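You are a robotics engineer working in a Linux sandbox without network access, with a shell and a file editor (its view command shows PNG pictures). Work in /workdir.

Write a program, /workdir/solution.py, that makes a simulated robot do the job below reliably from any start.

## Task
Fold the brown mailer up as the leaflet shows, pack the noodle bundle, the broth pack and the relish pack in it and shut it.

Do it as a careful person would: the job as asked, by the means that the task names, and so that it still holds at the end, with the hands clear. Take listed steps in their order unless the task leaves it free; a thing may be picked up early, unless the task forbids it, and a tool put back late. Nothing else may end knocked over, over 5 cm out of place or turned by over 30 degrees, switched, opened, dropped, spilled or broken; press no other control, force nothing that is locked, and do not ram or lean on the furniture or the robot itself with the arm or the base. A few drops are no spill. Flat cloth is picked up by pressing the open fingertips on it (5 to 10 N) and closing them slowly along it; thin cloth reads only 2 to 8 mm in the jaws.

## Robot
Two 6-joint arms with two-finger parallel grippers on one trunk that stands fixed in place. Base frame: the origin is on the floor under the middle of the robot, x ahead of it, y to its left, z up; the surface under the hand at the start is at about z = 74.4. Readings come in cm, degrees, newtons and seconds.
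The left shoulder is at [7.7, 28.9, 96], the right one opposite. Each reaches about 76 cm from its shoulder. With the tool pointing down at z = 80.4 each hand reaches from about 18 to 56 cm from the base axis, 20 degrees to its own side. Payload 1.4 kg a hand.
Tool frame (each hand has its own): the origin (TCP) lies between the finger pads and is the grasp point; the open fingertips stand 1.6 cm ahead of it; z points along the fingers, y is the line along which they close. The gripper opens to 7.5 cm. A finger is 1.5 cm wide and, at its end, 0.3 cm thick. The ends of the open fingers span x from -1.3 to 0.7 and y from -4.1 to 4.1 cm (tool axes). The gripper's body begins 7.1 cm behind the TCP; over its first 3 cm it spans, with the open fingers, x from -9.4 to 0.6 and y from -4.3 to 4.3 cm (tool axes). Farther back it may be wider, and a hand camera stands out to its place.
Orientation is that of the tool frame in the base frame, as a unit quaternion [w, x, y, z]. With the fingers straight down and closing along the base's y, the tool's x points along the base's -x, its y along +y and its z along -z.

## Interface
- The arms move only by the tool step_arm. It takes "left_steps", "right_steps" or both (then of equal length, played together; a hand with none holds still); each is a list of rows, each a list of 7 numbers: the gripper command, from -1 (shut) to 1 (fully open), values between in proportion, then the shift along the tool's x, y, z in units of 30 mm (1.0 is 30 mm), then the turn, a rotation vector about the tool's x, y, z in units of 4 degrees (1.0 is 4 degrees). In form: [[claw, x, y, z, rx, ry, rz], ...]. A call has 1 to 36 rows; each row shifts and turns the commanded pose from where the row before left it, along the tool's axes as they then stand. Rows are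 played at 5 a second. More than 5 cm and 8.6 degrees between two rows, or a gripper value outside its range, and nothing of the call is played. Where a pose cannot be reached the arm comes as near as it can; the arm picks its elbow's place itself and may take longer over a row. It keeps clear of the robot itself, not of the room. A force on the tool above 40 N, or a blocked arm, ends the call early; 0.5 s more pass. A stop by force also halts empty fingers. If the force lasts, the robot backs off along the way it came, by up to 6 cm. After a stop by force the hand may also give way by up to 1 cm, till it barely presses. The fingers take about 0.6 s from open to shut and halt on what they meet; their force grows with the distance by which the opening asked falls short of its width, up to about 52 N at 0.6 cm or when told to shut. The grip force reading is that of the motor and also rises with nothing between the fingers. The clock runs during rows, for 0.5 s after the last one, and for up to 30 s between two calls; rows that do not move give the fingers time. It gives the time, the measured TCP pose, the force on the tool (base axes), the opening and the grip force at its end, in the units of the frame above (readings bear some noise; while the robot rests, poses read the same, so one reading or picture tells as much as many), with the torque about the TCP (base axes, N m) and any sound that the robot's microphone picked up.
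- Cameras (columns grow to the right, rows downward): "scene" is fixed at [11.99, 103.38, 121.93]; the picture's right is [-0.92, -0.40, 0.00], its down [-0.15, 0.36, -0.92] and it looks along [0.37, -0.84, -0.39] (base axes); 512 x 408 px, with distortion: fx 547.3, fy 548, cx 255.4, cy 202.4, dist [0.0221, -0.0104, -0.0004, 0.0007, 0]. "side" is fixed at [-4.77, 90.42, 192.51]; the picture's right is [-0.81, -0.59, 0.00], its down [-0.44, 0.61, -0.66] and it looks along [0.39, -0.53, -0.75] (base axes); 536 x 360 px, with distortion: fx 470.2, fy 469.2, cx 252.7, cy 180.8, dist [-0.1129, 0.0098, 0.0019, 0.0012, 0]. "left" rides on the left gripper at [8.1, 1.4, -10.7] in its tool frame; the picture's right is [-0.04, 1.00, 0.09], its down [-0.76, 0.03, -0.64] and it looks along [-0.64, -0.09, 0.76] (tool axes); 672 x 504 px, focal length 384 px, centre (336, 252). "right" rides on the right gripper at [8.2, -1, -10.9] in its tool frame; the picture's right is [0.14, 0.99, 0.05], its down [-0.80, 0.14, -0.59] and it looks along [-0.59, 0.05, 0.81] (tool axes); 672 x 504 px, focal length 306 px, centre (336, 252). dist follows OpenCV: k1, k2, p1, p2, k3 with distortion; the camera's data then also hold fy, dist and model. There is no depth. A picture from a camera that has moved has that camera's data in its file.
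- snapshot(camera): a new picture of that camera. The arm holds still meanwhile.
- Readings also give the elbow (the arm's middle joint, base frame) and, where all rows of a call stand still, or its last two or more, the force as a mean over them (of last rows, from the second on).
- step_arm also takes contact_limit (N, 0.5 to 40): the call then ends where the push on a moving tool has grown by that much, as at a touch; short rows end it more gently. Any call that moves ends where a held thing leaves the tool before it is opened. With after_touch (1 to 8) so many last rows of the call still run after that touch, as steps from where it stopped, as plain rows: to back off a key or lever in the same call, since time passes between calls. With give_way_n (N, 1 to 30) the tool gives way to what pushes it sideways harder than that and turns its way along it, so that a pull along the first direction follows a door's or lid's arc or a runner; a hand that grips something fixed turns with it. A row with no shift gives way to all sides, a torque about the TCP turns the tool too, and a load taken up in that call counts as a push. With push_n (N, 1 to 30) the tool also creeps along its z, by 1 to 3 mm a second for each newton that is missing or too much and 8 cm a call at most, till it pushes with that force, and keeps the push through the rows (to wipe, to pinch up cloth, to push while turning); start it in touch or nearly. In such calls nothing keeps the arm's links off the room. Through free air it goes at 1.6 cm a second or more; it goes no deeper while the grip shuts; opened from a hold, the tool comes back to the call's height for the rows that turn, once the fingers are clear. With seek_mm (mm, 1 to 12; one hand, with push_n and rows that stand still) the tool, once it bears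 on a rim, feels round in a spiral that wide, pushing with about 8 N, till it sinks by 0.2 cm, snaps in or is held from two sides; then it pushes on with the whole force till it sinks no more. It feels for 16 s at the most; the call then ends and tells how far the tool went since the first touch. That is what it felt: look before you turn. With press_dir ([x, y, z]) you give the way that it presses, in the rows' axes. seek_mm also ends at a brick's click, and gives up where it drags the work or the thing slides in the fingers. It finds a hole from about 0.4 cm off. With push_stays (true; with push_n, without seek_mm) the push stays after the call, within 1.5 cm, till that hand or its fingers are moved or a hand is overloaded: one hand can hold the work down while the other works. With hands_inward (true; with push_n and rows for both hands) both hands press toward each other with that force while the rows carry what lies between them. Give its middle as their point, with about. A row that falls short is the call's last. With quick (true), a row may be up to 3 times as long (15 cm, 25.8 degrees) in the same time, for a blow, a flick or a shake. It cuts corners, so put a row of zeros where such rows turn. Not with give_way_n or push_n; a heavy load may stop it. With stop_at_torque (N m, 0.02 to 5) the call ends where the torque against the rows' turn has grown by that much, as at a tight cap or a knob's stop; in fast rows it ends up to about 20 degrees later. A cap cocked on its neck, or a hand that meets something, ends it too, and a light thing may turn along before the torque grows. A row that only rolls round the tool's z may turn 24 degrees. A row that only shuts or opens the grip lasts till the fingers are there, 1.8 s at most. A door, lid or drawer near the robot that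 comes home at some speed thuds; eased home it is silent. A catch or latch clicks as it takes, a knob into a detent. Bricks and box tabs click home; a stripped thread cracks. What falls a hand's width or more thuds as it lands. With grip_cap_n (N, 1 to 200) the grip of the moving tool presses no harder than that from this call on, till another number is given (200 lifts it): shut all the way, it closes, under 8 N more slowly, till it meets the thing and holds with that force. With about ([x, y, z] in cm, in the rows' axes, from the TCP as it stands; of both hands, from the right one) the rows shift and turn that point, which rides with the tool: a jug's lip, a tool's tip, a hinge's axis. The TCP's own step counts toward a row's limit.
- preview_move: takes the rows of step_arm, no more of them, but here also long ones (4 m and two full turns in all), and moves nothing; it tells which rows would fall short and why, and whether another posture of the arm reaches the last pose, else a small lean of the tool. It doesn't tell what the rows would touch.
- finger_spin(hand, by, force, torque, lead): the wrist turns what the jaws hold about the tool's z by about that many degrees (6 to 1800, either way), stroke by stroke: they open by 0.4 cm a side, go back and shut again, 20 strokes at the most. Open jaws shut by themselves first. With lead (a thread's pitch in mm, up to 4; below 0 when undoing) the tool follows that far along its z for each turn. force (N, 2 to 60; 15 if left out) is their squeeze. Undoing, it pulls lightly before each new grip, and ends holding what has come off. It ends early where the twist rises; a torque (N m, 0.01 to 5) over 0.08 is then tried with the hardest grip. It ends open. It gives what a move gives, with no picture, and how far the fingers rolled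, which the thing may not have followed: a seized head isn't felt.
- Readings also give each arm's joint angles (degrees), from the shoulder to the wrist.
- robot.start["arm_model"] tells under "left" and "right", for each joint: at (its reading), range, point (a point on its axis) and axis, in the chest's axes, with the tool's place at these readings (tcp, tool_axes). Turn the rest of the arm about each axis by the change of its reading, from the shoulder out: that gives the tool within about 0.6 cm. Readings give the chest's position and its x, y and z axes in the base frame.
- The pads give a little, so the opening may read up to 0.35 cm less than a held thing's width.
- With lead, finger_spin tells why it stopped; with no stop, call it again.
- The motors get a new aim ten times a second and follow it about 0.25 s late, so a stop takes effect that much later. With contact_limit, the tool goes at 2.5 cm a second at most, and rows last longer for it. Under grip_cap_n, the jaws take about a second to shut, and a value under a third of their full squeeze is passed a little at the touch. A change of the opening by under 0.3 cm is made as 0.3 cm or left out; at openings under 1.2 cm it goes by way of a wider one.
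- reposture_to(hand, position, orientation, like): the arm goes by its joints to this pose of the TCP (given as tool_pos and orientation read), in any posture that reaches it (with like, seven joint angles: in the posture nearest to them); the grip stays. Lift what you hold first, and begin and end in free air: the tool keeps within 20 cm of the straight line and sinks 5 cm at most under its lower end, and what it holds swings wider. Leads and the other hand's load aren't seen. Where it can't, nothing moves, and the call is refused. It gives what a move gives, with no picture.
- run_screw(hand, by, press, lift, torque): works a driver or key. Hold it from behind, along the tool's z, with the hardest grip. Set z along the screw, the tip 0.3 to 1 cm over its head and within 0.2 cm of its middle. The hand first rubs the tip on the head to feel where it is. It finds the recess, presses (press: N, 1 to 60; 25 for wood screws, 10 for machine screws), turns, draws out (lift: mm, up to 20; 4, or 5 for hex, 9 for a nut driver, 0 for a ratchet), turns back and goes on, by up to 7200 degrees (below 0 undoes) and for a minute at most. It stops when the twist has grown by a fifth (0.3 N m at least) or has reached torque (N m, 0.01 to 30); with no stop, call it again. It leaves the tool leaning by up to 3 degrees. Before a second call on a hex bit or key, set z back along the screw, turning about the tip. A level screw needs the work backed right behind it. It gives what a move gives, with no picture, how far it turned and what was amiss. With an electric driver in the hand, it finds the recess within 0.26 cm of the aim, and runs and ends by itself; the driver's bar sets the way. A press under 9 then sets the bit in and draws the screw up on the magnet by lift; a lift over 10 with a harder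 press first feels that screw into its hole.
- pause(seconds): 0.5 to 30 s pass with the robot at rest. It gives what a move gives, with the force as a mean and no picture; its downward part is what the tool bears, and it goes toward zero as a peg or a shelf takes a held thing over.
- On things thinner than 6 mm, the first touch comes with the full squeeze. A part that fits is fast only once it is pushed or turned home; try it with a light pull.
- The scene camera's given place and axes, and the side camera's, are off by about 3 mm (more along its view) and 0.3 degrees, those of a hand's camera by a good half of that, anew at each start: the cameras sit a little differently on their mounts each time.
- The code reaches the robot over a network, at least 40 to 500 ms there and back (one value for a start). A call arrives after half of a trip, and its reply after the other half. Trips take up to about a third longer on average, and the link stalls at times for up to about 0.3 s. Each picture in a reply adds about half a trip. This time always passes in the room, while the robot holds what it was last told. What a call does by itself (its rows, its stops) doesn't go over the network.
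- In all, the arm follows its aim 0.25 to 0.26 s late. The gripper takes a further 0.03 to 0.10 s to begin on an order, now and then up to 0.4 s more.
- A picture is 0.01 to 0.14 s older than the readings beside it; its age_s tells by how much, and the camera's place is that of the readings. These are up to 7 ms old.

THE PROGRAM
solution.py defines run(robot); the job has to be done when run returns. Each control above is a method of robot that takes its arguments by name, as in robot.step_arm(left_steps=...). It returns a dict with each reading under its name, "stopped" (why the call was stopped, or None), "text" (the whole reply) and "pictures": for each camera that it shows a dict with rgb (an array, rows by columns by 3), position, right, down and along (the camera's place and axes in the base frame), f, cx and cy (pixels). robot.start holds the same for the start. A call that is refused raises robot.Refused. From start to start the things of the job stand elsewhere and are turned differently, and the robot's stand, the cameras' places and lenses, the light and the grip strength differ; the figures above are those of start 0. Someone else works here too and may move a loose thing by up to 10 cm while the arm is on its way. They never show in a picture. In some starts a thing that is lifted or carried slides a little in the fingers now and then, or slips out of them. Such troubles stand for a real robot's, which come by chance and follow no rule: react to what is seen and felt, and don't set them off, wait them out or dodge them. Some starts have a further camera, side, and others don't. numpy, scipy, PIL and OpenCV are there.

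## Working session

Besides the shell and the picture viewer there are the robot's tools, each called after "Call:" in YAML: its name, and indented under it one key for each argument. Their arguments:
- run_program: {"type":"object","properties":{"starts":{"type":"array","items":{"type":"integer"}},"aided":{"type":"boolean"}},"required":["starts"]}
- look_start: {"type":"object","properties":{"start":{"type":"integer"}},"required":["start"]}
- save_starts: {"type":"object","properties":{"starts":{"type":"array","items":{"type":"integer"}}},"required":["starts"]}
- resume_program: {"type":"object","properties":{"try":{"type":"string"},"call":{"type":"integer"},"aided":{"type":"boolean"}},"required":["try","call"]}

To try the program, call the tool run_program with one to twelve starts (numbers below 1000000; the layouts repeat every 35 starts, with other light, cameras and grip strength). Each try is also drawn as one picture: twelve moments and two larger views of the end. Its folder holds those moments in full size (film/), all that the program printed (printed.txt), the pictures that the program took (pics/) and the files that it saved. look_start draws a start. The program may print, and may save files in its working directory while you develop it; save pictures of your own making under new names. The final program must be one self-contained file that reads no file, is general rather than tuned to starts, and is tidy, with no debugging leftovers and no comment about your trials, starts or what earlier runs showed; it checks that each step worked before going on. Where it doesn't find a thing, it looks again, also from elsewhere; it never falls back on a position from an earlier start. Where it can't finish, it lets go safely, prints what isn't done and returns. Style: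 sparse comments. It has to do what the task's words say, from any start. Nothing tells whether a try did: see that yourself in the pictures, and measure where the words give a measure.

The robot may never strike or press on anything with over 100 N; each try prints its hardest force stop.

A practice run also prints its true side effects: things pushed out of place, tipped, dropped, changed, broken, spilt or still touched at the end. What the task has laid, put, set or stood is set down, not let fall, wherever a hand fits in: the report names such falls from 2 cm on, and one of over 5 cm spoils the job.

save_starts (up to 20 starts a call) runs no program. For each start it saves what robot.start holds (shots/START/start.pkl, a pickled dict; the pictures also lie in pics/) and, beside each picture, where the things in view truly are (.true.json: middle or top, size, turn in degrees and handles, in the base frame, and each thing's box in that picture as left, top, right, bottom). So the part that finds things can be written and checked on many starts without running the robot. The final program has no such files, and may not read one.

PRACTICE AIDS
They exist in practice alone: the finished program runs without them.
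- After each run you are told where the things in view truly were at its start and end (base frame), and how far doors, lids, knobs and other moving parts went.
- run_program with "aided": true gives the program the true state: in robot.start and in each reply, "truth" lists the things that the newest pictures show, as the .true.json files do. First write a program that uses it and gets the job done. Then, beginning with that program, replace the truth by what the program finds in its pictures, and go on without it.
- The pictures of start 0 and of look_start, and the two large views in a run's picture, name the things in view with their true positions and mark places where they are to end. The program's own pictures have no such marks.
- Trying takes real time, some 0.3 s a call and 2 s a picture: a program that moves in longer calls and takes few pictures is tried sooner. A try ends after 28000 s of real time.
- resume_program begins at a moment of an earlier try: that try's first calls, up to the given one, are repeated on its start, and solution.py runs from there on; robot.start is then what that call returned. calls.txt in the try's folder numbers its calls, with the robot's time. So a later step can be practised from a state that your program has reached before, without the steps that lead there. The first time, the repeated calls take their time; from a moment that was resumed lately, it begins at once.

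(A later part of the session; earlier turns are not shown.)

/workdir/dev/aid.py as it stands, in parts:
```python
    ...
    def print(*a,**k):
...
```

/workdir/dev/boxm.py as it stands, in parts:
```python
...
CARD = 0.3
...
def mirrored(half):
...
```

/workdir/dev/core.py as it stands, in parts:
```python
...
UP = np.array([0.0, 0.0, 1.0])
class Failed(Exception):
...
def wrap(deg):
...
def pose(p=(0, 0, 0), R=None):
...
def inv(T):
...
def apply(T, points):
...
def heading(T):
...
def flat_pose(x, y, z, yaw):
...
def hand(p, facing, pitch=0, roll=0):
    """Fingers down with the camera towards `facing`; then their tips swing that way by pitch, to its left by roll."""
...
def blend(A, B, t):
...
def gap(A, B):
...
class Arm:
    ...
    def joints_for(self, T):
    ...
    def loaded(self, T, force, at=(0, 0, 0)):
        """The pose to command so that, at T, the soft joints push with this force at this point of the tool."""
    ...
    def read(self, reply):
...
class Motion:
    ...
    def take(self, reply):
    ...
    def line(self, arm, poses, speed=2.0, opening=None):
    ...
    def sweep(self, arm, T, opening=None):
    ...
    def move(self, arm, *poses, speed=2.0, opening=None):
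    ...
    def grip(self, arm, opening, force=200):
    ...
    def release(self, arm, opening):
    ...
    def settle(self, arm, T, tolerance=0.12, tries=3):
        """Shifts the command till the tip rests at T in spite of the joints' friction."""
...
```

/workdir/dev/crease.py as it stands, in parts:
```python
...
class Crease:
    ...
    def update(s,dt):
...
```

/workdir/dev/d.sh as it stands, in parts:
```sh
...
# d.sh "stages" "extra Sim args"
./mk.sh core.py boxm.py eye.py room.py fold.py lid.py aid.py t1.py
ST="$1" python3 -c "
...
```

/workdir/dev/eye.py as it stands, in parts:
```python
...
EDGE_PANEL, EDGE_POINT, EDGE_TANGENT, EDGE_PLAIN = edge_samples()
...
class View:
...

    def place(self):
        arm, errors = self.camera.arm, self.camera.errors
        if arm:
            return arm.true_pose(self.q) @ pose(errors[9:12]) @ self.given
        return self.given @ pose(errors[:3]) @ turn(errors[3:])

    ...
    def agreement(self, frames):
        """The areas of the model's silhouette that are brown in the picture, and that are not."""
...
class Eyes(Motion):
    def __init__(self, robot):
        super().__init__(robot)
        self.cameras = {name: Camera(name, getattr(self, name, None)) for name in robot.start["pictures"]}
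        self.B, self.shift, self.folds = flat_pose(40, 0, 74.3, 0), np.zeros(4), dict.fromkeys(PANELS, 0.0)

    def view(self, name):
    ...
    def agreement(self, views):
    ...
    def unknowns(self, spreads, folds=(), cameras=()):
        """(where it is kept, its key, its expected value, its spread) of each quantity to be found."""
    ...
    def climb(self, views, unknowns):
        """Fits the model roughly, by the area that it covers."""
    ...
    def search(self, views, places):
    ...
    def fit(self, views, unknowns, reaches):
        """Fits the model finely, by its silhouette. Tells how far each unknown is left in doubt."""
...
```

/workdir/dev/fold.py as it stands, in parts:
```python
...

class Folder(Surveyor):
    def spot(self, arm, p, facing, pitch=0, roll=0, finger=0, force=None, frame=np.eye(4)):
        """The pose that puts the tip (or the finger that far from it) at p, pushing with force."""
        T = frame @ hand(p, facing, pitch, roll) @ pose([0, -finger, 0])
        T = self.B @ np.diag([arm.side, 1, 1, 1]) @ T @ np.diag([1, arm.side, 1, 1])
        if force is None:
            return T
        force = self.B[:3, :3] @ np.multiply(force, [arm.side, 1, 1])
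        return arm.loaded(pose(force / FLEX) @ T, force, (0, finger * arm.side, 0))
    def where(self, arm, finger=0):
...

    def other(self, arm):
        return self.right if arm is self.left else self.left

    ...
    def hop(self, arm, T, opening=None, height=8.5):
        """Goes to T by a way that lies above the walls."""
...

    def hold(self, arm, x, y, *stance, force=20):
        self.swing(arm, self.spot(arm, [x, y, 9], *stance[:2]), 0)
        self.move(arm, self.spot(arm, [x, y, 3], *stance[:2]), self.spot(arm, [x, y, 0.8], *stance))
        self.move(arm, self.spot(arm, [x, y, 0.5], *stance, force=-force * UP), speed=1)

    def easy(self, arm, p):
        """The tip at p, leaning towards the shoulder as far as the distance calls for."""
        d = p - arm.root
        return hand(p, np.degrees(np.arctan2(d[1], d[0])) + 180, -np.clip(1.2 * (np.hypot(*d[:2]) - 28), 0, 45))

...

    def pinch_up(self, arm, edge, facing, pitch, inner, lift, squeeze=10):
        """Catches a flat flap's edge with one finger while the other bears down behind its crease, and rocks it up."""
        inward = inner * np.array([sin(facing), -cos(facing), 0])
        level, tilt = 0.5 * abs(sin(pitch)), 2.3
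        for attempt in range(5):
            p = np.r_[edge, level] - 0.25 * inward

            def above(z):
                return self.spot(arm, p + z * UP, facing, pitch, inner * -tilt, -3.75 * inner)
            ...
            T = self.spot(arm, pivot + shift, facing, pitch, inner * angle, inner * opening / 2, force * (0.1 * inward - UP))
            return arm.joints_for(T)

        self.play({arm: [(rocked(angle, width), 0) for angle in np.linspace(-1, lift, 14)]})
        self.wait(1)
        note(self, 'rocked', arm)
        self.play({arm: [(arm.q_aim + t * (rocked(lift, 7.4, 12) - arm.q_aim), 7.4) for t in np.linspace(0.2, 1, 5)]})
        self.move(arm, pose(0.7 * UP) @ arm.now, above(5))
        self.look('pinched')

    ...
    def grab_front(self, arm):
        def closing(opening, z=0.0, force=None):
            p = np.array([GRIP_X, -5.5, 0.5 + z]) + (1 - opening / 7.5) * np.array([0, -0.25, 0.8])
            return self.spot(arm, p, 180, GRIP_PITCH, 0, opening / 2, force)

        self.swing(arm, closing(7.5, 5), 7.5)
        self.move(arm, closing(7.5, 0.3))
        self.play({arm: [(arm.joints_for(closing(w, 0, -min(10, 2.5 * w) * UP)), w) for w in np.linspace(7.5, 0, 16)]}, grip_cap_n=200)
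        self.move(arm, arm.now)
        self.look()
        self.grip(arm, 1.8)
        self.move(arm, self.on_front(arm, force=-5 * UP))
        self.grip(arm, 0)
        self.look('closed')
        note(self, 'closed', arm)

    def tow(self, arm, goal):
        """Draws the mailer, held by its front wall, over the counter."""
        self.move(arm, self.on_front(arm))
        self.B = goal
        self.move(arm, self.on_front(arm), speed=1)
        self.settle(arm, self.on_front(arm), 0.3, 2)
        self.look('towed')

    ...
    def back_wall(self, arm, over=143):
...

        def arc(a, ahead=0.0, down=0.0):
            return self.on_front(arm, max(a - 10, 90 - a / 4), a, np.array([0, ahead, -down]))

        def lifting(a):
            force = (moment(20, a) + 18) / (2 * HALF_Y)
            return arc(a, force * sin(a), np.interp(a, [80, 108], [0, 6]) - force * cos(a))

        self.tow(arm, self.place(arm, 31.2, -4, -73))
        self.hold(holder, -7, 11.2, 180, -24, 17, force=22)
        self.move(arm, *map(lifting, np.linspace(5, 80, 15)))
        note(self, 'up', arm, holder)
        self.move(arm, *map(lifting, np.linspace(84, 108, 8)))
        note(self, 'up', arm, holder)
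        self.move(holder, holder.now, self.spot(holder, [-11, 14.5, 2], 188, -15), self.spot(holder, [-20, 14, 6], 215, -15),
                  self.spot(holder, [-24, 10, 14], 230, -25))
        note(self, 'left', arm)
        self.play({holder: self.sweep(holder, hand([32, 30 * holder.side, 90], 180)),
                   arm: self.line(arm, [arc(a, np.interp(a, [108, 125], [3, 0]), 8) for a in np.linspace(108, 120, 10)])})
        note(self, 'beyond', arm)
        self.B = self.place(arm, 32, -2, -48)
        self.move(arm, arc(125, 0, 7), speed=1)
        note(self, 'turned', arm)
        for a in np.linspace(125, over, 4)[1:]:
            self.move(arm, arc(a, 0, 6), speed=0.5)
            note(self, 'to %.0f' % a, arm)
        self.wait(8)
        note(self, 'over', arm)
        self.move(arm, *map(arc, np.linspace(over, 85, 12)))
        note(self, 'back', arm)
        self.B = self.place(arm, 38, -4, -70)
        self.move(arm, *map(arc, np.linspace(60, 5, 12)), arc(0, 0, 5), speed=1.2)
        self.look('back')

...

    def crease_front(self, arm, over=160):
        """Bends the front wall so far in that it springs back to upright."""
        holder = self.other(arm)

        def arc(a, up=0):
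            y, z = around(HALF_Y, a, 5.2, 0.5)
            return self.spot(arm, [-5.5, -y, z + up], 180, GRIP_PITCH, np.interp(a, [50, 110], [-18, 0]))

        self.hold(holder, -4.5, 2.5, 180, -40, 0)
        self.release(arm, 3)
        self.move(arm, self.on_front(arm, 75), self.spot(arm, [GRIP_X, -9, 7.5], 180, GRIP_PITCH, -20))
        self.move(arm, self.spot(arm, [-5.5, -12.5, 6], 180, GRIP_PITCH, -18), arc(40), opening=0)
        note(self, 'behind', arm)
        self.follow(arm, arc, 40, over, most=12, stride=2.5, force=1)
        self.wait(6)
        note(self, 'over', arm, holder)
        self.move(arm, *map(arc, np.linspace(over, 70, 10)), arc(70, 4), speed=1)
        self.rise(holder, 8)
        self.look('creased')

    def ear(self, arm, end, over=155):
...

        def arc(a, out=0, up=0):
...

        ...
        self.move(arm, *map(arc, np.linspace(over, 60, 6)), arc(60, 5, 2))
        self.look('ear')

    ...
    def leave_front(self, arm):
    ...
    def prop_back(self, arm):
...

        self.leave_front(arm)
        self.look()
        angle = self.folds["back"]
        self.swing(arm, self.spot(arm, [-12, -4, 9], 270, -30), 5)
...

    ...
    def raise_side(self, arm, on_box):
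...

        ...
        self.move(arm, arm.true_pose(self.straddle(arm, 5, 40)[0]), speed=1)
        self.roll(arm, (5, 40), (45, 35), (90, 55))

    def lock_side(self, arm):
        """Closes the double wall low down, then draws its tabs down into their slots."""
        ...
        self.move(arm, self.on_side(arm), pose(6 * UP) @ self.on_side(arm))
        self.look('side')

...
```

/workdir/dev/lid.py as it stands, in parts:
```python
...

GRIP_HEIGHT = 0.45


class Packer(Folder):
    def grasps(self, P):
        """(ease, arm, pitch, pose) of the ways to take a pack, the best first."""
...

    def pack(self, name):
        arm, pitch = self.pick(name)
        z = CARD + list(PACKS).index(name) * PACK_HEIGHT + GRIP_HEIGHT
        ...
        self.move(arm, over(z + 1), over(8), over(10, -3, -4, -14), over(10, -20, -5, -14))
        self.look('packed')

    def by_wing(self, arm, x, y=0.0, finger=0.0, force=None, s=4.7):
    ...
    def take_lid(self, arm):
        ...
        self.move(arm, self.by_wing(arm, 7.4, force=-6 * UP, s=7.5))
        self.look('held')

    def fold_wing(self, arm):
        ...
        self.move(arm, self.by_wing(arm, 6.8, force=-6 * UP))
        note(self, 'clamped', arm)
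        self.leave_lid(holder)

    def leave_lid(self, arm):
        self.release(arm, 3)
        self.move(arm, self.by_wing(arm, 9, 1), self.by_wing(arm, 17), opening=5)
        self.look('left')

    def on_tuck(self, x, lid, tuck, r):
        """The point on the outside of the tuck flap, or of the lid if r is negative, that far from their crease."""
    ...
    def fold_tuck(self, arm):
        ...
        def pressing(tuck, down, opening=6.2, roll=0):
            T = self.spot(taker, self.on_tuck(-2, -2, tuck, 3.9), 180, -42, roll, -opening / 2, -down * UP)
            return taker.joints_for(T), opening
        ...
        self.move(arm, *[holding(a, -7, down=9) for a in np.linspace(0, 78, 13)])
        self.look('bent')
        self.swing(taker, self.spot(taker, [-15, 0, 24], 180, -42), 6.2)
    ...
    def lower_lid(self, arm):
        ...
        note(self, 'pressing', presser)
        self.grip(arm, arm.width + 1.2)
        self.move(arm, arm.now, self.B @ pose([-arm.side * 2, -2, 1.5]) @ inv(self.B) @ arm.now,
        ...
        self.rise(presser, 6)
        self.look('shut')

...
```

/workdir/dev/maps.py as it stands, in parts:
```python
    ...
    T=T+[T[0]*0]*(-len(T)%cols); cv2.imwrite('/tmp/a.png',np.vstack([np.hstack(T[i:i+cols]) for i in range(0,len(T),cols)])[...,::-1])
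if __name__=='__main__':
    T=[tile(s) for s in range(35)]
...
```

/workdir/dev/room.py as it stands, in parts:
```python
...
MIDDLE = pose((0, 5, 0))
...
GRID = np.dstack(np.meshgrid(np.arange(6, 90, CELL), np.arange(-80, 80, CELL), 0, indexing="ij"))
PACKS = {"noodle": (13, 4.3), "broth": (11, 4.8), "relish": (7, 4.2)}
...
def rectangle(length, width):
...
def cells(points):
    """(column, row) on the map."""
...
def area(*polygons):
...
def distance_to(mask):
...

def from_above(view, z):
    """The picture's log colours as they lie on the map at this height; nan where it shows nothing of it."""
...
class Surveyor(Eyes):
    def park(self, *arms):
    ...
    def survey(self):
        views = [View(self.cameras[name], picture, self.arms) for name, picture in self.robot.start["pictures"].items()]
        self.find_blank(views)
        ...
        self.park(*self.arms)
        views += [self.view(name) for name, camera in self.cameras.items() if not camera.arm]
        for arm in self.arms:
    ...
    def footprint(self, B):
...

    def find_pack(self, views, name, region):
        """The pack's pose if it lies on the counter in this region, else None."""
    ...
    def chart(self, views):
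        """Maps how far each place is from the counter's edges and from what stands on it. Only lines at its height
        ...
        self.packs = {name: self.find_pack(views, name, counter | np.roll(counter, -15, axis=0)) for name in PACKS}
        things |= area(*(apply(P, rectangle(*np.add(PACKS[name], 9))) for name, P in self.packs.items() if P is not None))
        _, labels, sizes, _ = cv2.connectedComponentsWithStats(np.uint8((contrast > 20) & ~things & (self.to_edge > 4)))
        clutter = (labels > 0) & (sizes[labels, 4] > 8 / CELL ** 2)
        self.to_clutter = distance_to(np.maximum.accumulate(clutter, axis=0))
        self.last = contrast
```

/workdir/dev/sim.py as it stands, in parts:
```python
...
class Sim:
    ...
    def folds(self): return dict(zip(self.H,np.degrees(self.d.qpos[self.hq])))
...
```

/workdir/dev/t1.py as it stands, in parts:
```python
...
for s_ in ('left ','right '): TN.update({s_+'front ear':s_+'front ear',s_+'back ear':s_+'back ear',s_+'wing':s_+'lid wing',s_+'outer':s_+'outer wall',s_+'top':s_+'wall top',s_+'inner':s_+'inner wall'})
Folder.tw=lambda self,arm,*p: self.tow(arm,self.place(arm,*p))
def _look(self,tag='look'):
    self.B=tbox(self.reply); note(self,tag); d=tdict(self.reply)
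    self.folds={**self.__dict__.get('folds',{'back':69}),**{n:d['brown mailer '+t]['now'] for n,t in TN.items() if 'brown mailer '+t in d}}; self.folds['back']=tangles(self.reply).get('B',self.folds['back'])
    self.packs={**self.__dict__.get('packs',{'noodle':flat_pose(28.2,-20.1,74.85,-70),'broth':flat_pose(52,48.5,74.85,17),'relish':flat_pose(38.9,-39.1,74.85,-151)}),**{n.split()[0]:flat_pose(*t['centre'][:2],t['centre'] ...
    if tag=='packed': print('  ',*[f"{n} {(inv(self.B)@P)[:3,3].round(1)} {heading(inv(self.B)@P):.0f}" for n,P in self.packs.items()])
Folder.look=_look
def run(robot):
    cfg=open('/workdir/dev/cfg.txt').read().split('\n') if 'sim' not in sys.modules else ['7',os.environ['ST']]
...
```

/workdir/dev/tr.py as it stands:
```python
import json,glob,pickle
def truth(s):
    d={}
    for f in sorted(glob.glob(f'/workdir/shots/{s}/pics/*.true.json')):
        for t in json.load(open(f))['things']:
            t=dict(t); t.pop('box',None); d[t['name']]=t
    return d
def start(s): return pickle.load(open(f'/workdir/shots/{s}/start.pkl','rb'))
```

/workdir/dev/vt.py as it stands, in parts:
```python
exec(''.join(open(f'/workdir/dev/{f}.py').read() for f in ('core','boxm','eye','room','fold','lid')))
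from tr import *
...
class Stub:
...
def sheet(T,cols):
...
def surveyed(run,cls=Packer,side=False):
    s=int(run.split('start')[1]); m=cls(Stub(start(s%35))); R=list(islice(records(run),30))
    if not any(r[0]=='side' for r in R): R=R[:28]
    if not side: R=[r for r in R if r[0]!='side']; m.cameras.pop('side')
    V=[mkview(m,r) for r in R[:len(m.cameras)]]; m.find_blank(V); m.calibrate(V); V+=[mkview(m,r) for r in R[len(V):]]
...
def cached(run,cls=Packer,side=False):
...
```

```bash
cd /workdir/dev; python3 - <<'EOF'
s=open('eye.py').read()
s=s.replace('''for name in robot.start["pictures"]}''','''for name in ("scene", "left", "right")}''')
open('eye.py','w').write(s)
s=open('vt.py').read()
s=s.replace("m.cameras.pop('side')","pass").replace("R=R[:28]","R=R[:28]")
open('vt.py','w').write(s)

s=open('room.py').read()
s=s.replace('''        views = [View(self.cameras[name], picture, self.arms) for name, picture in self.robot.start["pictures"].items()]''','''        views = [View(camera, self.robot.start["pictures"][name], self.arms) for name, camera in self.cameras.items()]''')
s=s.replace('''        views += [self.view(name) for name, camera in self.cameras.items() if not camera.arm]''','''        views.append(self.view("scene"))''')
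s=s.replace('''def from_above(''','''def lookup(chart, points):
    column, row = np.moveaxis(np.round(cells(points)).astype(int), -1, 0)
    return chart[row.clip(0, chart.shape[0] - 1), column.clip(0, chart.shape[1] - 1)]


def from_above(''')
s=s.replace('''    def find_pack(''','''    def to_packs(self, names):
        return distance_to(area(*(apply(self.packs[name], rectangle(*PACKS[name])) for name in names if self.packs[name] is not None)))

    def find_pack(''')
s=s.replace('''        things |= area(*(apply(P, rectangle(*np.add(PACKS[name], 9))) for name, P in self.packs.items() if P is not None))
''','''        things |= self.to_packs(PACKS) < 5
''')
open('room.py','w').write(s)

s=open('fold.py').read()
a=s.index('    def easy(self'); b=s.index('    def pinch_up')
s=s[:a]+s[b:]
a=s.index('    def other(self'); b=s.index('    def hold(self')
common=s[a:b]; s=s[:a]+s[b:]
s=s.replace('class Folder(Surveyor)','class Folder(Arranger)')
open('fold.py','w').write(s)

open('arr.py','w').write('''

# ---------------------------------------------------------------- making room

# Where the mailer stands (x, y, yaw) while its back wall is raised, turned over and let down, and from then on
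RAISING, TURNING, LOWERING, BENCH = (31.2, 4, -107), (32, 2, -132), (38, 4, -110), (39.5, 0, -90)
PRESS_POINTS = np.c_[mirrored([(4, -9), (12.7, -9), (13.5, 0), (20, 0), (12.7, 8.7), (11.7, 19), (5, 26.5)]), np.full(14, CARD)]
GRIP_HEIGHT, PACKING_PITCHES, ALL_PITCHES = 0.45, (-20, -10, -30), (-20, -10, -30, 0, -40, -48, 10, 20)


def bearing(arm, p):
    return np.degrees(np.arctan2(*(p - arm.root)[1::-1]))


def easy(arm, p):
    """The tip at p, leaning towards the shoulder as far as the distance calls for."""
    return hand(p, bearing(arm, p) + 180, -np.clip(1.2 * (np.hypot(*(p - arm.root)[:2]) - 28), 0, 45))


class Arranger(Surveyor):
'''+common+'''    def place(self, x, y, yaw):
        return flat_pose(x, y, self.B[2, 3], yaw)

    def route(self):
        """Poses that lead the flat blank to where folding begins: to a spot with room to turn, round, and on."""
        to_packs = self.to_packs(PACKS)

        def blank(state):
            return self.place(*state) @ inv(MIDDLE)

        def trouble(state):
            outline = apply(blank(state), EDGE_POINT[::3, :3])
            room = lookup(self.to_clutter, outline).min(), lookup(to_packs, outline).min(), lookup(self.to_edge, state)
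            return np.subtract((3, 2, 18), room).clip(0) @ (2, 0.3, 0.25)

        def way(x, y, laps):
            yaw = start[2] + wrap(goal[2] - start[2]) + 360 * laps
            corners = np.array([start, (x, y, start[2]), (x, y, yaw), (*goal[:2], yaw)])
            return np.vstack([np.linspace(a, b, int(np.linalg.norm((b - a) / (1, 1, 3))) + 2) for a, b in zip(corners, corners[1:])])

        start = np.r_[(self.B @ MIDDLE)[:2, 3], heading(self.B)]
        goal = min(np.array(list(product(range(41, 58), range(-14, -3, 2), range(-110, -80, 5)))), key=lambda state: (
            trouble(state) + max(0, 3.5 - lookup(self.to_edge, apply(blank(state), [4, -12.2, 0])))
            + abs(state - (43, -8, -90)) @ (0.1, 0.1, 0.04)))
        ways = [way(*via) for via in product(range(37, 56, 3), range(-16, 17, 4), (-1, 0, 1))]
        return list(map(blank, min((way for way in ways if len(way) < 150), key=lambda way: len(way) / 8 + sum(map(trouble, way[::4])))))

    def stroke(self, way):
        """The paths of two fingers that press on the blank and take it as far along this way as they can."""
        way = [B for B in way[:70] if gap(way[0], B)[1] < 66]
        paths = np.array([apply(B, PRESS_POINTS) for B in way]).swapaxes(0, 1)
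        usable = [np.array([[arm.margin(easy(arm, p)) > 4 and arm.margin(easy(arm, p + 5 * UP)) > 0 for p in path] for path in paths])
                  & (lookup(self.to_edge, paths) > 1.5) for arm in self.arms]
        apart = (paths[:, None] - paths)[..., 1]
        steps = (usable[0][:, None] & usable[1] & (apart > 19)).cumprod(2)
        stretch = [abs(np.linalg.norm((paths - arm.root)[..., :2], axis=2) - 38) for arm in self.arms]
        merit = steps.sum(2) - (steps * np.maximum(stretch[0][:, None], stretch[1])).max(2) / 2 * 1.0
        pair = np.unravel_index(np.where(steps[..., 1], merit, -99).argmax(), merit.shape)
        if steps[pair].sum() < 2:
            raise Failed("the blank is out of reach")
        return {arm: paths[i, :steps[pair].sum()] for arm, i in zip(self.arms, pair)}, way[steps[pair].sum() - 1]

    def slide_blank(self, way):
        def pressing(arm, p, drag=0):
            return arm.joints_for(arm.loaded(easy(arm, p), drag - 12 * UP)), 0

        paths, end = self.stroke(way)
        self.play({arm: self.sweep(arm, easy(arm, path[0] + 5 * UP), 0) for arm, path in paths.items()})
        if self.moved():
            return
        self.play({arm: self.line(arm, [easy(arm, path[0])], 1.2) + [pressing(arm, path[0])] for arm, path in paths.items()})
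        drags = {arm: [5 * v / (np.linalg.norm(v) + 0.02) for v in np.gradient(path, axis=0)] for arm, path in paths.items()}
        self.play({arm: [pressing(arm, *step) for step in zip(path, drags[arm])] for arm, path in paths.items()})
        note(self, 'slid', *self.arms)
        self.play({arm: self.line(arm, [pose(-0.5 * UP) @ arm.now, easy(arm, path[-1] + 5 * UP)]) for arm, path in paths.items()})
        self.B = end
        self.look('slid')

    def moved(self):
        before = self.B
        self.look()
        return np.any(np.greater(gap(before, self.B), (1, 4)))

    def grasp(self, P, pitches):
        """(arm, pitch, pose) of the easiest way to take a pack that lies at P, if there is one."""
        best, found = -np.inf, None
        for arm, back, pitch, roll, skew in product(self.arms, (0, 180), pitches, (0, -9, 9), (0, -15, 15)):
            T = hand(P[:3, 3] + (GRIP_HEIGHT + abs(roll) / 25) * UP, heading(P) + back + skew, pitch, roll)
            margin = min(arm.margin(T), arm.margin(pose(9 * UP) @ T), arm.margin(T @ pose(-6 * UP)))
            ease = min(margin, 10 + margin / 10) - abs(roll) / 2 - abs(skew) / 2 - abs(pitch + 20) / 8 + arm.side * P[1, 3] / 3
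            if margin > 3 and ease > best:
                best, found = ease, (arm, pitch, T)
        return found

    def pick(self, name, pitches):
        for _ in range(8):
            if not (grasp := self.grasp(self.packs[name], pitches)):
                break
            arm, pitch, T = grasp
            self.hop(arm, T @ pose(-6 * UP), 7.5)
            if self.pack_moved(name, arm):
                continue
            self.move(arm, pose(2.2 * UP) @ T)
            self.settle(arm, pose(2.2 * UP) @ T, 0.2, 2)
            self.move(arm, pose(-2.2 * UP) @ arm.aim, speed=1)
            self.settle(arm, T, 0.15, 2)
            self.grip(arm, 0, 6)
            note(self, 'picked', arm)
            self.move(arm, pose(3.5 * UP) @ T)
            if 3 < arm.width < 6:
                return arm, pitch
            self.release(arm, 7.5)
        raise Failed(f"the {name} pack could not be taken")

    def shelve(self, name, to_work):
        """Puts a pack down where it is out of the way and easy to take."""
        arm, pitch = self.pick(name, ALL_PITCHES)
        room = np.min([self.to_edge - 1, self.to_clutter - 4, to_work, self.to_packs(set(PACKS) - {name}) - 1], axis=0)
        out = (GRID - arm.root) * (1, 1, 0)
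        radius = np.linalg.norm(out, axis=2) + 1e-6
        room = np.min([lookup(room, GRID + t * (PACKS[name][0] - 4) * out / radius[..., None]) for t in (-0.5, 0, 0.5)], axis=0)
        merit = np.minimum(room, 6) - np.maximum(0, abs(radius - 38) - 10) - np.linalg.norm(GRID - self.packs[name][:3, 3] * (1, 1, 0), axis=2) / 40
        for p in GRID.reshape(-1, 3)[np.argsort(-merit.ravel())] + (self.B[2, 3] + GRIP_HEIGHT) * UP:
            T = hand(p, bearing(arm, p) + 180, pitch)
            if min(arm.margin(T), arm.margin(pose(9 * UP) @ T)) > 3:
                break
        self.hop(arm, pose(1.5 * UP) @ T, height=4.5)
        self.move(arm, arm.loaded(T, -2 * UP), speed=0.7)
        note(self, 'shelved %.1f' % lookup(room, p), arm)
        self.release(arm, 7.5)
        self.packs[name] = self.place(*p[:2], bearing(arm, p))
        self.move(arm, pose(8 * UP) @ T)
        self.pack_moved(name, arm)

    def arrange(self):
        for _ in range(16):
            way = self.route()
            stops = [way[-1]] + [self.place(*stop) for stop in (RAISING, TURNING, LOWERING)]
            swept = way[::2] + [blend(A, B, t) for A, B in zip(stops, stops[1:]) for t in np.linspace(0, 1, 6)]
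            to_work = distance_to(np.any([area(apply(self.place(*BENCH), rectangle(76, 22))), *map(self.footprint, swept)], axis=0))
            awkward = [name for name, P in self.packs.items()
                       if to_work[self.to_packs([name]) == 0].min() < 1 or not self.grasp(P, PACKING_PITCHES)]
            if awkward:
                self.shelve(awkward[0], to_work)
            elif np.any(np.greater(gap(self.B, way[-1]), (2.5, 9))):
                self.slide_blank(way)
            else:
                return self.park(self.left)
        raise Failed("the blank could not be brought into reach")
''')
s=open('lid.py').read()
a=s.index('    def grasps'); b=s.index('    def pack(')
s=s[:a]+s[b:]
s=s.replace('GRIP_HEIGHT = 0.45\n\n\n','').replace('self.pick(name)','self.pick(name, PACKING_PITCHES)')
open('lid.py','w').write(s)
s=open('fold.py').read()
a=s.index('    def place(self'); b=s.index('    def crease_front')
s=s[:a]+s[b:]
s=s.replace('self.place(arm, 31.2, -4, -73)','self.place(*RAISING)').replace('self.place(arm, 32, -2, -48)','self.place(*TURNING)').replace('self.place(arm, 38, -4, -70)','self.place(*LOWERING)')
open('fold.py','w').write(s)
for f in ('b.sh','d.sh'):
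    s=open(f).read().replace('room.py fold.py','room.py arr.py fold.py'); open(f,'w').write(s)
s=open('vt.py').read().replace("'room','fold'","'room','arr','fold'"); open('vt.py','w').write(s)
EOF
cat > plan.py <<'EOF'
# plan.py runs...: dry plan of arrange() on surveyed maps (kinematic only)
from vt import *
import os
def note(*a): pass
def mapped(run):
    p=f'/workdir/dev/maps/{run}.pkl'; os.makedirs('maps',exist_ok=True)
    if not os.path.exists(p):
        m,V=cached(run); m.chart(V); pickle.dump({k:getattr(m,k) for k in ('B','packs','to_edge','to_clutter')},open(p,'wb'))
    return pickle.load(open(p,'rb'))
class P(Packer):
    def play(s,tracks,**o):
        for a,t in tracks.items():
            if t: a.q=a.q_aim=t[-1][0]; a.opening=t[-1][1]; a.width=max(4,a.opening)
    def resync(s,a): a.synced=True
    def look(s,tag=''):
        if tag=='slid': s.log.append('S(%.0f,%.0f,%.0f)'%(*s.B[:2,3],heading(s.B))); s.outl((255,255,0))
    def outl(s,c): cv2.drawContours(s.im,cv2.findContours(s.footprint(s.B).astype('u1'),0,1)[0],-1,c)
    def pack_moved(s,*a): return False
    def shelve(s,n,w):
        Packer.shelve(s,n,w); s.log.append(n[0]+'(%.0f,%.0f)'%tuple(s.packs[n][:2,3])); s.im[s.to_packs([n])==0]=(0,255,0); s.im[(w>0)&(w<.5)]=(0,255,255)
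if __name__=='__main__':
    out=[]
    for run in sys.argv[1:]:
        m=P(Stub(start(0))); m.__dict__.update(mapped(run)); m.log=[]; t=time.time()
        m.im=np.dstack([90*(m.to_edge==0)+100*m.footprint(m.B),70*m.footprint(m.B),150*(m.to_clutter==0)]).astype('u1'); m.im[m.to_packs(PACKS)==0]=255
        try: m.park(*m.arms); m.arrange()
        except Failed as e: m.log.append(str(e))
        print(run,round(time.time()-t),*m.log); im=m.im[::-1,::-1].copy(); cv2.putText(im,run,(3,14),0,.5,(255,255,255)); out.append(im)
    sheet(out,min(4,len(out)) if len(out)!=6 else 3)
EOF
./py plan.py 051_start{7,32,18,10,28,33}
```

```text
Traceback (most recent call last):
  File "/workdir/dev/plan.py", line 26, in <module>
    try: m.park(*m.arms); m.arrange()
                          ~~~~~~~~~^^
  File "<string>", line 927, in arrange
  File "/workdir/dev/plan.py", line 20, in shelve
    Packer.shelve(s,n,w); s.log.append(n[0]+'(%.0f,%.0f)'%tuple(s.packs[n][:2,3])); s.im[s.to_packs([n])==0]=(0,255,0); s.im[(w>0)&(w<.5)]=(0,255,255)
    ~~~~~~~~~~~~~^^^^^^^
  File "<string>", line 900, in shelve
  File "<string>", line 891, in pick
NameError: name 'note' is not defined. Did you mean: 'None'?
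```

View /tmp/a.png

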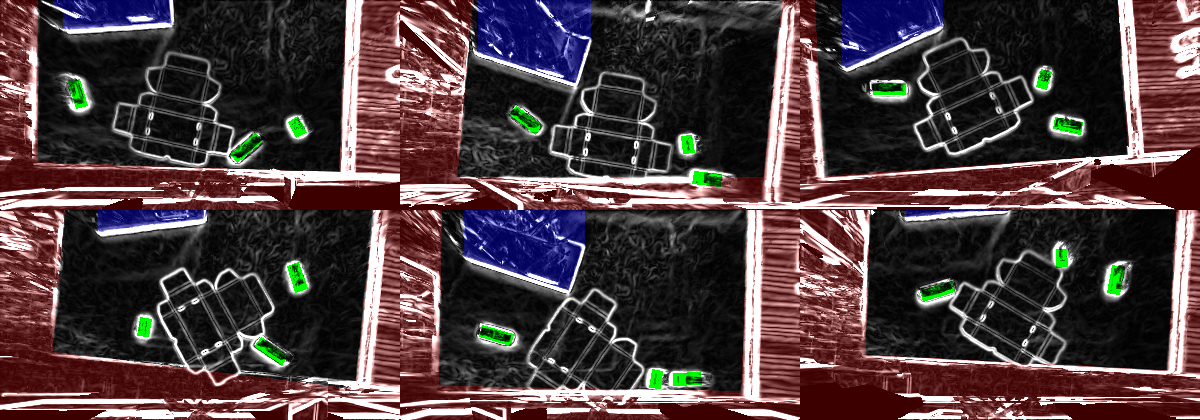

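```bash
cd /workdir/dev; echo "def note(*a): pass" >> vt.py; ./py plan.py 051_start{7,32,18,10,28,33}
```

```text
051_start7 2 n(48,-48) r(34,-45) S(38,-8,-90)
051_start32 2 n(42,46) r(32,-45) S(38,-10,-90)
051_start18 2 b(38,-44) r(52,-44) S(41,-8,-90)
051_start10 2 n(35,-46) r(43,44) S(41,-8,-90)
051_start28 4 n(40,46) r(32,-45) b(47,-45) S(37,-8,-149) S(38,-8,-90)
051_start33 2 n(52,45) r(48,-44) S(45,-8,-90)
```

View /tmp/a.png

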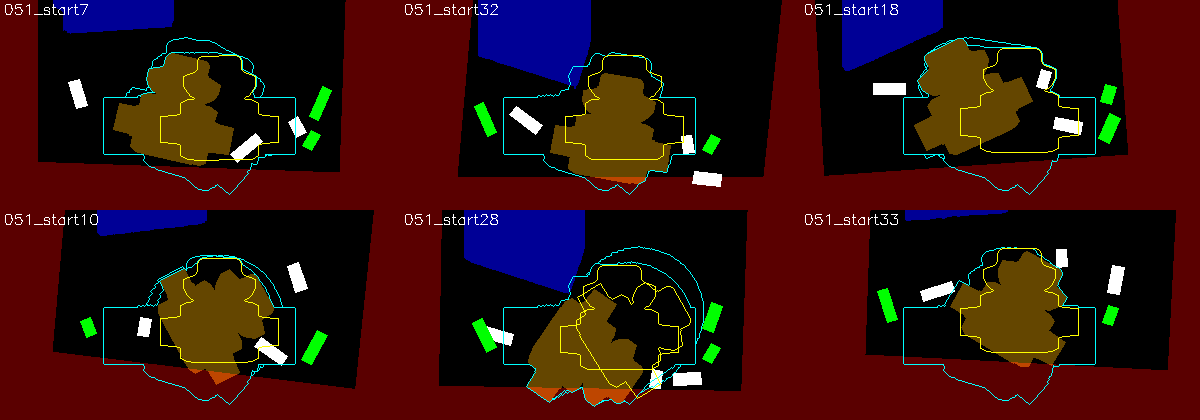

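```bash
cd /workdir/runs; for r in 031 033 035 040 042 049; do echo "== $r"; grep -E '^(look|slid|pinched|closed|towed|back|creased|ear|held|side|packed|left|bent|shut) ' ${r}_start7/log.txt | sed -E 's/,7[345]\.[0-9]\]/]/; s/ \|.*//' | cut -c1-130; done
```

```text
== 031
look t74 box[37.2,9.9]-77/0 F29
look t82 box[37.8,9.9]-76/2 F84 B2
closed t91 box[37.9,10.0]-76/0 F89 B0
closed t91 box[37.9,10.0]-76/0
towed t96 box[33.8,-3.6]-64/1 F88
left t114 box[47.4,3.5,80.4]-65/46 F48 B37 Ro-2
back t137 box[39.0,4.1,83.3]-48/39 F36 B26 Lw1
back t141 box[38.3,-4.1]-70/3 F85
== 033
look t91 box[37.9,10.0]-76/0 F89
towed t97 box[31.8,-3.9]-72/1 F87
left t117 box[39.7,-1.3,80.5]-73/111 RFe-2
back t140 box[36.4,1.9,81.2]-48/81 F-6 B80 LBe0 lid0
back t145 box[38.2,-4.2]-70/0 F89 B67 Lo1
== 035
look t145 box[38.2,-4.2]-70/0 F89 B67 RFe-1 Lo1
towed t152 box[39.6,3.6]-91/2 F87
creased t193 box[39.5,3.7]-92/0 F88 LFe-14 RFe-14
held t200 box[39.7,3.6]-92/0 F89
ear t222 box[40.0,3.5]-92/0 LFe86
ear t246 box[39.9,3.5]-92/0 LBe84
held t257 box[40.2,3.6]-92/0
ear t280 box[40.6,3.7]-91/0 RFe92
ear t304 box[40.4,3.8]-91/0 RBe89
== 040
look t361 box[40.8,4.6]-92/0 F88 B89 LFe86 RFe90 LBe92 Ro90 Rt81 Ri98
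side t362 box[40.8,4.6]-92/0
look t371 box[40.8,4.6]-92/0
held t378 box[41.2,4.5]-93/0 LBe84
shut t408 box[41.5,4.5]-93/0 Lo89 Lt87 Li79
side t421 box[41.6,4.4]-93/0 Lo90 Li97
== 042
look t421 box[41.6,4.4]-93/0 F89 B89 LFe90 LBe90 Lo90 Lt82 Li97 Ro90 Rt81 Ri98
packed t455 box[41.4,4.3]-94/0
packed t483 box[41.4,4.3]-94/0
packed t511 box[41.4,4.3]-94/0
bent t522 box[41.4,4.3]-94/3 lid-2 tuck84
left t535 box[41.4,4.3]-94/0 lid-6 tuck49
shut t636 box[42.6,4.3]-94/0 lid58 tuck-42
== 049
look t675 box[43.9,4.1]-95/0 F90 RBe90 Lt82 Li97 Ro90 Rt82 Ri98 lid66 tuck114 Lw103 Rw103 B91
shut t684 box[43.3,3.8]-98/0
look t710 box[43.3,3.8]-98/0
```

```bash
cd /workdir/dev; python3 - <<'EOF'
import re
s=open('eye.py').read()
s+='''
    def look(self, worked=()):
        """Finds the mailer anew, with the creases that were just worked to about these angles."""
        self.folds.update(worked)
        self.track([self.view(name) for name in self.cameras], dict.fromkeys(worked, 15))

    def track(self, views, loose):
        self.climb(views, self.unknowns((2, 2, 0, 6), loose))
        right, wrong = self.agreement(views)
        if wrong > 0.15 * right:
            self.search(views, [self.B @ flat_pose(x, y, 0, yaw) for x, y, yaw in product(range(-12, 13, 4), range(-12, 13, 4), range(-60, 61, 15))])
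        self.fit(views, self.unknowns((1, 1, 0, 3), loose), (1.2, 0.8, 0.5, 0.3))
'''
open('eye.py','w').write(s)
s=open('arr.py').read()
s=s.replace("self.look('slid')","self.look()")
s=s.replace('''    def grasp(self''','''    def pack_moved(self, name, arm):
        before = self.packs[name]
        near = np.linalg.norm((GRID - before[:3, 3])[..., :2], axis=2) < 15
        self.packs[name] = self.find_pack([self.view("scene"), self.view(arm.name)], name, near)
        if self.packs[name] is None:
            raise Failed(f"the {name} pack is not to be seen")
        shift, turned = gap(before, self.packs[name])
        return shift > 0.8 or 6 < turned < 174

    def grasp(self''')
s=s.replace('''            self.hop(arm, T @ pose(-6 * UP), 7.5)
            if self.pack_moved(name, arm):
                continue
''','''            self.hop(arm, T @ pose(-6 * UP), 7.5)
            before = self.packs[name]
            if self.pack_moved(name, arm):
                continue
            T = pose((self.packs[name] - before)[:3, 3]) @ T
''').replace("self.move(arm, pose(2.2 * UP) @ T)","self.move(arm, pose(2.2 * UP) @ T, opening=PACKS[name][1] + 2.5)")
open('arr.py','w').write(s)
s=open('fold.py').read()
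s=s.replace("self.look('pinched')",'self.look({"front": 0.6 * lift})')
s=s.replace('''        self.move(arm, arm.now)
        self.look()''','''        self.move(arm, arm.now)
        self.look({"front": 86})''').replace("self.look('closed')",'self.look({"front": 89})').replace("self.look('towed')","self.look()")
s=s.replace("self.look('back')",'self.look({"back": 67})').replace("self.look('creased')",'self.look({"front": 88, "left front ear": -14, "right front ear": -14})')
s=s.replace("self.look('ear')",'self.look({f"{arm.name} {name} ear": 88})').replace("self.look('held')","self.look()")
s=s.replace('''        self.leave_front(arm)
        self.look()
        angle''','''        self.leave_front(arm)
        self.look({"back": self.folds["back"]})
        angle''')
s=s.replace('''        self.roll(arm, (5, 40), (45, 35), (90, 55))
''','''        self.roll(arm, (5, 40), (45, 35), (90, 55))
        self.folds.update(side_folds(arm, 90, 28, 27))
''')
s=s.replace('''        self.look('side')''','''        self.look({"back": 89, **side_folds(arm, 90, 81, 98)})''')
s=s.replace('''class Folder(''','''def side_folds(arm, *angles):
    return {f"{arm.name} {name}": angle for name, angle in zip(("outer", "top", "inner"), angles)}


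class Folder(''')
open('fold.py','w').write(s)
s=open('lid.py').read()
s=s.replace("self.look('packed')","self.look()").replace("self.look('held')",'self.look({"lid": 0})').replace("self.look('left')",'self.look({name: self.folds[name] for name in ("lid", "left wing", "right wing")})')
s=s.replace('''        note(self, 'clamped', arm)
''','''        note(self, 'clamped', arm)
        self.folds[f"{arm.name} wing"] = 172
''').replace('''        self.release(arm, 3)
        self.move(arm, self.by_wing(arm, 9, 1)''','''        self.release(arm, 3)
        self.folds[f"{arm.name} wing"] *= 0.6
        self.move(arm, self.by_wing(arm, 9, 1)''')
s=s.replace("self.look('bent')",'self.look({"lid": -5, "tuck": 85})').replace("self.look('shut')",'self.look({"lid": 90, "tuck": 90})')
s=s.replace("self.on_tuck(-2, -2, tuck, 3.9)",'self.on_tuck(-2, self.folds["lid"], tuck, 3.7)').replace("self.grip(arm, arm.width + 1.2)","self.release(arm, arm.width + 1.2)")
open('lid.py','w').write(s)
s=open('t1.py').read()
s=s.replace("def _look(self,tag='look'):\n","def _look(self,worked=()):\n    tag=sys._getframe(1).f_code.co_name; self.folds.update(worked)\n").replace("tag=='packed'","tag=='pack'").replace("self.place(arm,*p)","self.place(*p)")
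s=s.replace("Folder.look=_look","Folder.look=_look\nFolder.pack_moved=lambda *a: False")
open('t1.py','w').write(s)
EOF
time WD=150 ./d.sh "front_wall(R) back_wall(R) tw(R,*BENCH) crease_front(R) all_ears(R)" "box=(38,-8,74.4,-90)"
```

```text
run t1 box[38.0,-8.0]-90/0
squeeze t11 box[37.9,-8.0]-90/0 |r [ 4.7 -9.4 -0.6] F[ 0 -5 26] w7.08/0 R:base R:front R:table
rocked t16 box[38.0,-8.0]-90/0 F10 |r [ 4.3 -6.6 -0.2] F[ 1 0 18] R:base R:front
pinch_up t19 box[38.0,-8.0]-90/0 R:base R:front
squeeze t26 box[37.9,-8.0]-90/0 F11 |r [ 4.7 -9.5 -0.6] F[ 0 -4 26] w6.94/0 R:base R:front R:table
rocked t31 box[37.9,-8.0]-90/0 F65 |r [ 4.2 -7.8 1.8] F[ 0 -5 23] w5.78/0 R:base R:front
FAILED the right hand cannot reach [ 31.6 -11.8  75.1] [ 26.  67.  64.  89.  62. -70.]
real	0m3.733s
user	0m3.813s
sys	0m0.086s
```

```bash
cd /workdir/dev; sed -i 's/range(41, 58), range(-14, -3, 2), range(-110, -80, 5)/range(41, 58), range(-12, -1, 2), (-118, -108)/; s/(43, -8, -90)/(42, -6, -108)/' arr.py; time WD=130 ./d.sh "front_wall(R) back_wall(R) tw(R,*BENCH) crease_front(R) all_ears(R)" "box=(37.2,-4.5,74.4,-108)"
```

```text
run t1 box[37.2,-4.5]-108/0
squeeze t11 box[37.1,-4.5]-108/0 |r [ 5.1 -9. -0.8] F[ 1 -4 26] w7.13/0 R:base R:front R:table
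rocked t15 box[37.2,-4.5]-108/0 F28 |r [ 4.6 -8.9 1. ] F[ 0 -4 24] w5.81/0 R:base R:front
pinch_up t19 box[37.2,-4.5]-108/0 F11 R:base R:front
squeeze t26 box[37.1,-4.5]-108/0 |r [ 5.1 -9. -0.8] F[ 1 -4 26] w6.90/0 R:base R:front R:table
rocked t31 box[37.2,-4.5]-108/0 F63 |r [ 4.4 -7.9 1.8] F[ 0 -4 23] w5.74/0 R:base R:front
pinch_up t35 box[37.2,-4.5]-108/0 F33 R:base R:front
grab_front t42 box[37.7,-4.3]-108/0 F88 R:base R:front
grab_front t45 box[38.5,-4.5]-108/0 R:front
closed t45 box[38.5,-4.5]-108/0 |r [ 6.6 -6.1 0.6] F[0 0 3] w0.27/0
tow t50 box[31.7,4.1]-108/1 F87 B1 R:front
up t61 box[36.0,2.6,80.7]-105/73 F-3 B69 lid4 |r [ 6.6 3.3 12.4] F[ 1 -3 1] w0.26/0 |l [-7.1 10.9 -0.9] F[ 0 -1 20] L:back R:front
up t63 box[39.6,1.7,80.2]-105/110 F-15 B109 lid1 |r [ 6.4 10.6 11.4] F[ 0 -2 5] w0.26/0 |l [-7.1 11. -0.9] F[ 0 0 20] L(5):front L
left t67 box[40.0,1.8,80.1]-107/110 B110 |r [ 6.2 10.8 11.3] F[ 0 -1 4] w0.27/0 L(5):base L(5):front L(5):left front ear L(5):left
beyond t70 box[41.2,1.4,79.5]-107/124 F-17 B123 |r [ 6.2 13.2 9.9] F[0 1 5] w0.27/0 R:front
turned t72 box[40.7,-4.0,79.7]-131/124 F-13 RBe1 Ro-2 Rw1 |r [ 5.3 14. 9.9] F[-2 1 6] w0.27/0 R:front
to 131 t73 box[40.9,-4.4,79.3]-131/130 F-12 B129 |r [ 5.4 14.9 9.3] F[-2 1 5] w0.27/0 R:front
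to 137 t74 box[41.0,-4.7,78.9]-131/135 B135 LBe-3 Ro-1 |r [ 5.5 15.7 8.4] F[-2 1 5] w0.27/0 R:front
to 143 t75 box[41.1,-5.0,78.8]-130/141 F-11 B137 RBe-0 lid4 |r [ 5.5 16.4 7.7] F[-2 1 7] w0.26/0 R:front
over t78 box[41.0,-5.0,78.7]-130/142 Ro0 Rw0 |r [ 5.5 16.3 7.7] F[-1 1 6] w0.27/0 R:front
back t81 box[36.5,-1.7,80.9]-132/81 F-5 B80 LBe0 lid0 Lw1 |r [ 5.9 4.7 12.7] F[0 0 0] w0.27/0 R:front
back_wall t86 box[38.4,5.0]-109/2 F86 B76 lid-1 Lw-0 R:front
tow t90 box[39.7,0.4]-89/3 F84 B78 R:front
behind t103 box[39.5,0.2]-89/0 F48 B76 |r [ 5.4 -10.3 3.4] F[0 0 0] L(3):tuck L:base R:base R:front
over t117 box[39.7,0.2]-88/0 F142 LFe-8 RFe-8 |r [ 5.6 -2.6 2.8] F[ 0 -7 12] |l [-5.9 1.7 -0.6] F[-1 0 19] L(3):tuck L:base R
crease_front t123 box[39.7,0.2]-88/0 F83 B77 LFe-0 RFe-0 L(3):tuck L:base R:front
take_front t130 box[40.0,0.2]-88/0 F90 B78 L:front
behind t133 box[40.0,0.2]-88/0 |r [14.4 -7.3 2.4] F[0 0 0] L:front
half t138 box[40.7,0.6]-86/0 F89 B79 RFe74 |r [11.6 -3. 2.3] F[ 1 -1 0] L:front R:right front ear
over t146 box[39.9,1.4]-86/0 F90 B76 RFe140 |r [ 7.7 -4. 2.8] F[5 2 3] L:front R(3):right wing R:right front ear
ear t149 box[40.1,0.8]-87/1 B79 RFe82 L:front R(3):right wing R:right front ear
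behind t153 box[40.1,1.0]-86/0 |r [15.6 8.1 2.9] F[2 0 0] L:front R:right wing
half t159 box[40.0,1.3]-86/0 B89 RFe81 lid4 Rw95 |r [11.8 2.3 2.7] F[2 0 1] L(3):tuck L:front R:right back ear R:right wing
over t164 box[40.3,0.7]-87/1 F89 B69 Lo1 lid-1 Rw71 |r [6.3 4.2 2.4] F[ 0 -1 0] L:front R(5):right wing R:right wing
ear t167 box[40.2,0.7]-87/1 B77 RFe80 lid-0 Rw69 L:front R(5):right wing
take_front t178 box[40.4,0.8]-87/0 B78 Lo0 L:front R:front
behind t181 box[40.4,0.8]-87/0 |l [-14.5 -7.6 2.2] F[0 0 0] R:front
half t186 box[41.1,0.2]-89/0 LFe70 |l [-12. -2.7 2.3] F[-1 0 -1] L:left front ear R:front
over t194 box[40.4,-0.4]-89/0 F90 LFe143 RFe81 |l [-7.7 -4.1 2.5] F[-4 2 2] L(3):left wing L:left front ear R:front
ear t196 box[40.6,0.0]-88/0 LFe84 L(3):left wing L:left front ear R:front
behind t201 box[40.7,-0.3]-90/0 |l [-15.6 8. 3. ] F[-1 0 0] L:left wing R:front
half t206 box[40.5,-0.1]-88/0 LFe83 Lw27 |l [-11.2 2.2 2.2] F[0 0 0] L:left back ear L:left wing R(3):tuck R:front
over t211 box[40.5,0.1]-88/0 F90 Lw26 |l [-6.4 4.2 2.4] F[0 0 0] L(5):left wing R:front
ear t213 box[40.5,0.1]-88/0 R:front
real	0m30.757s
user	0m30.871s
sys	0m0.082s
```

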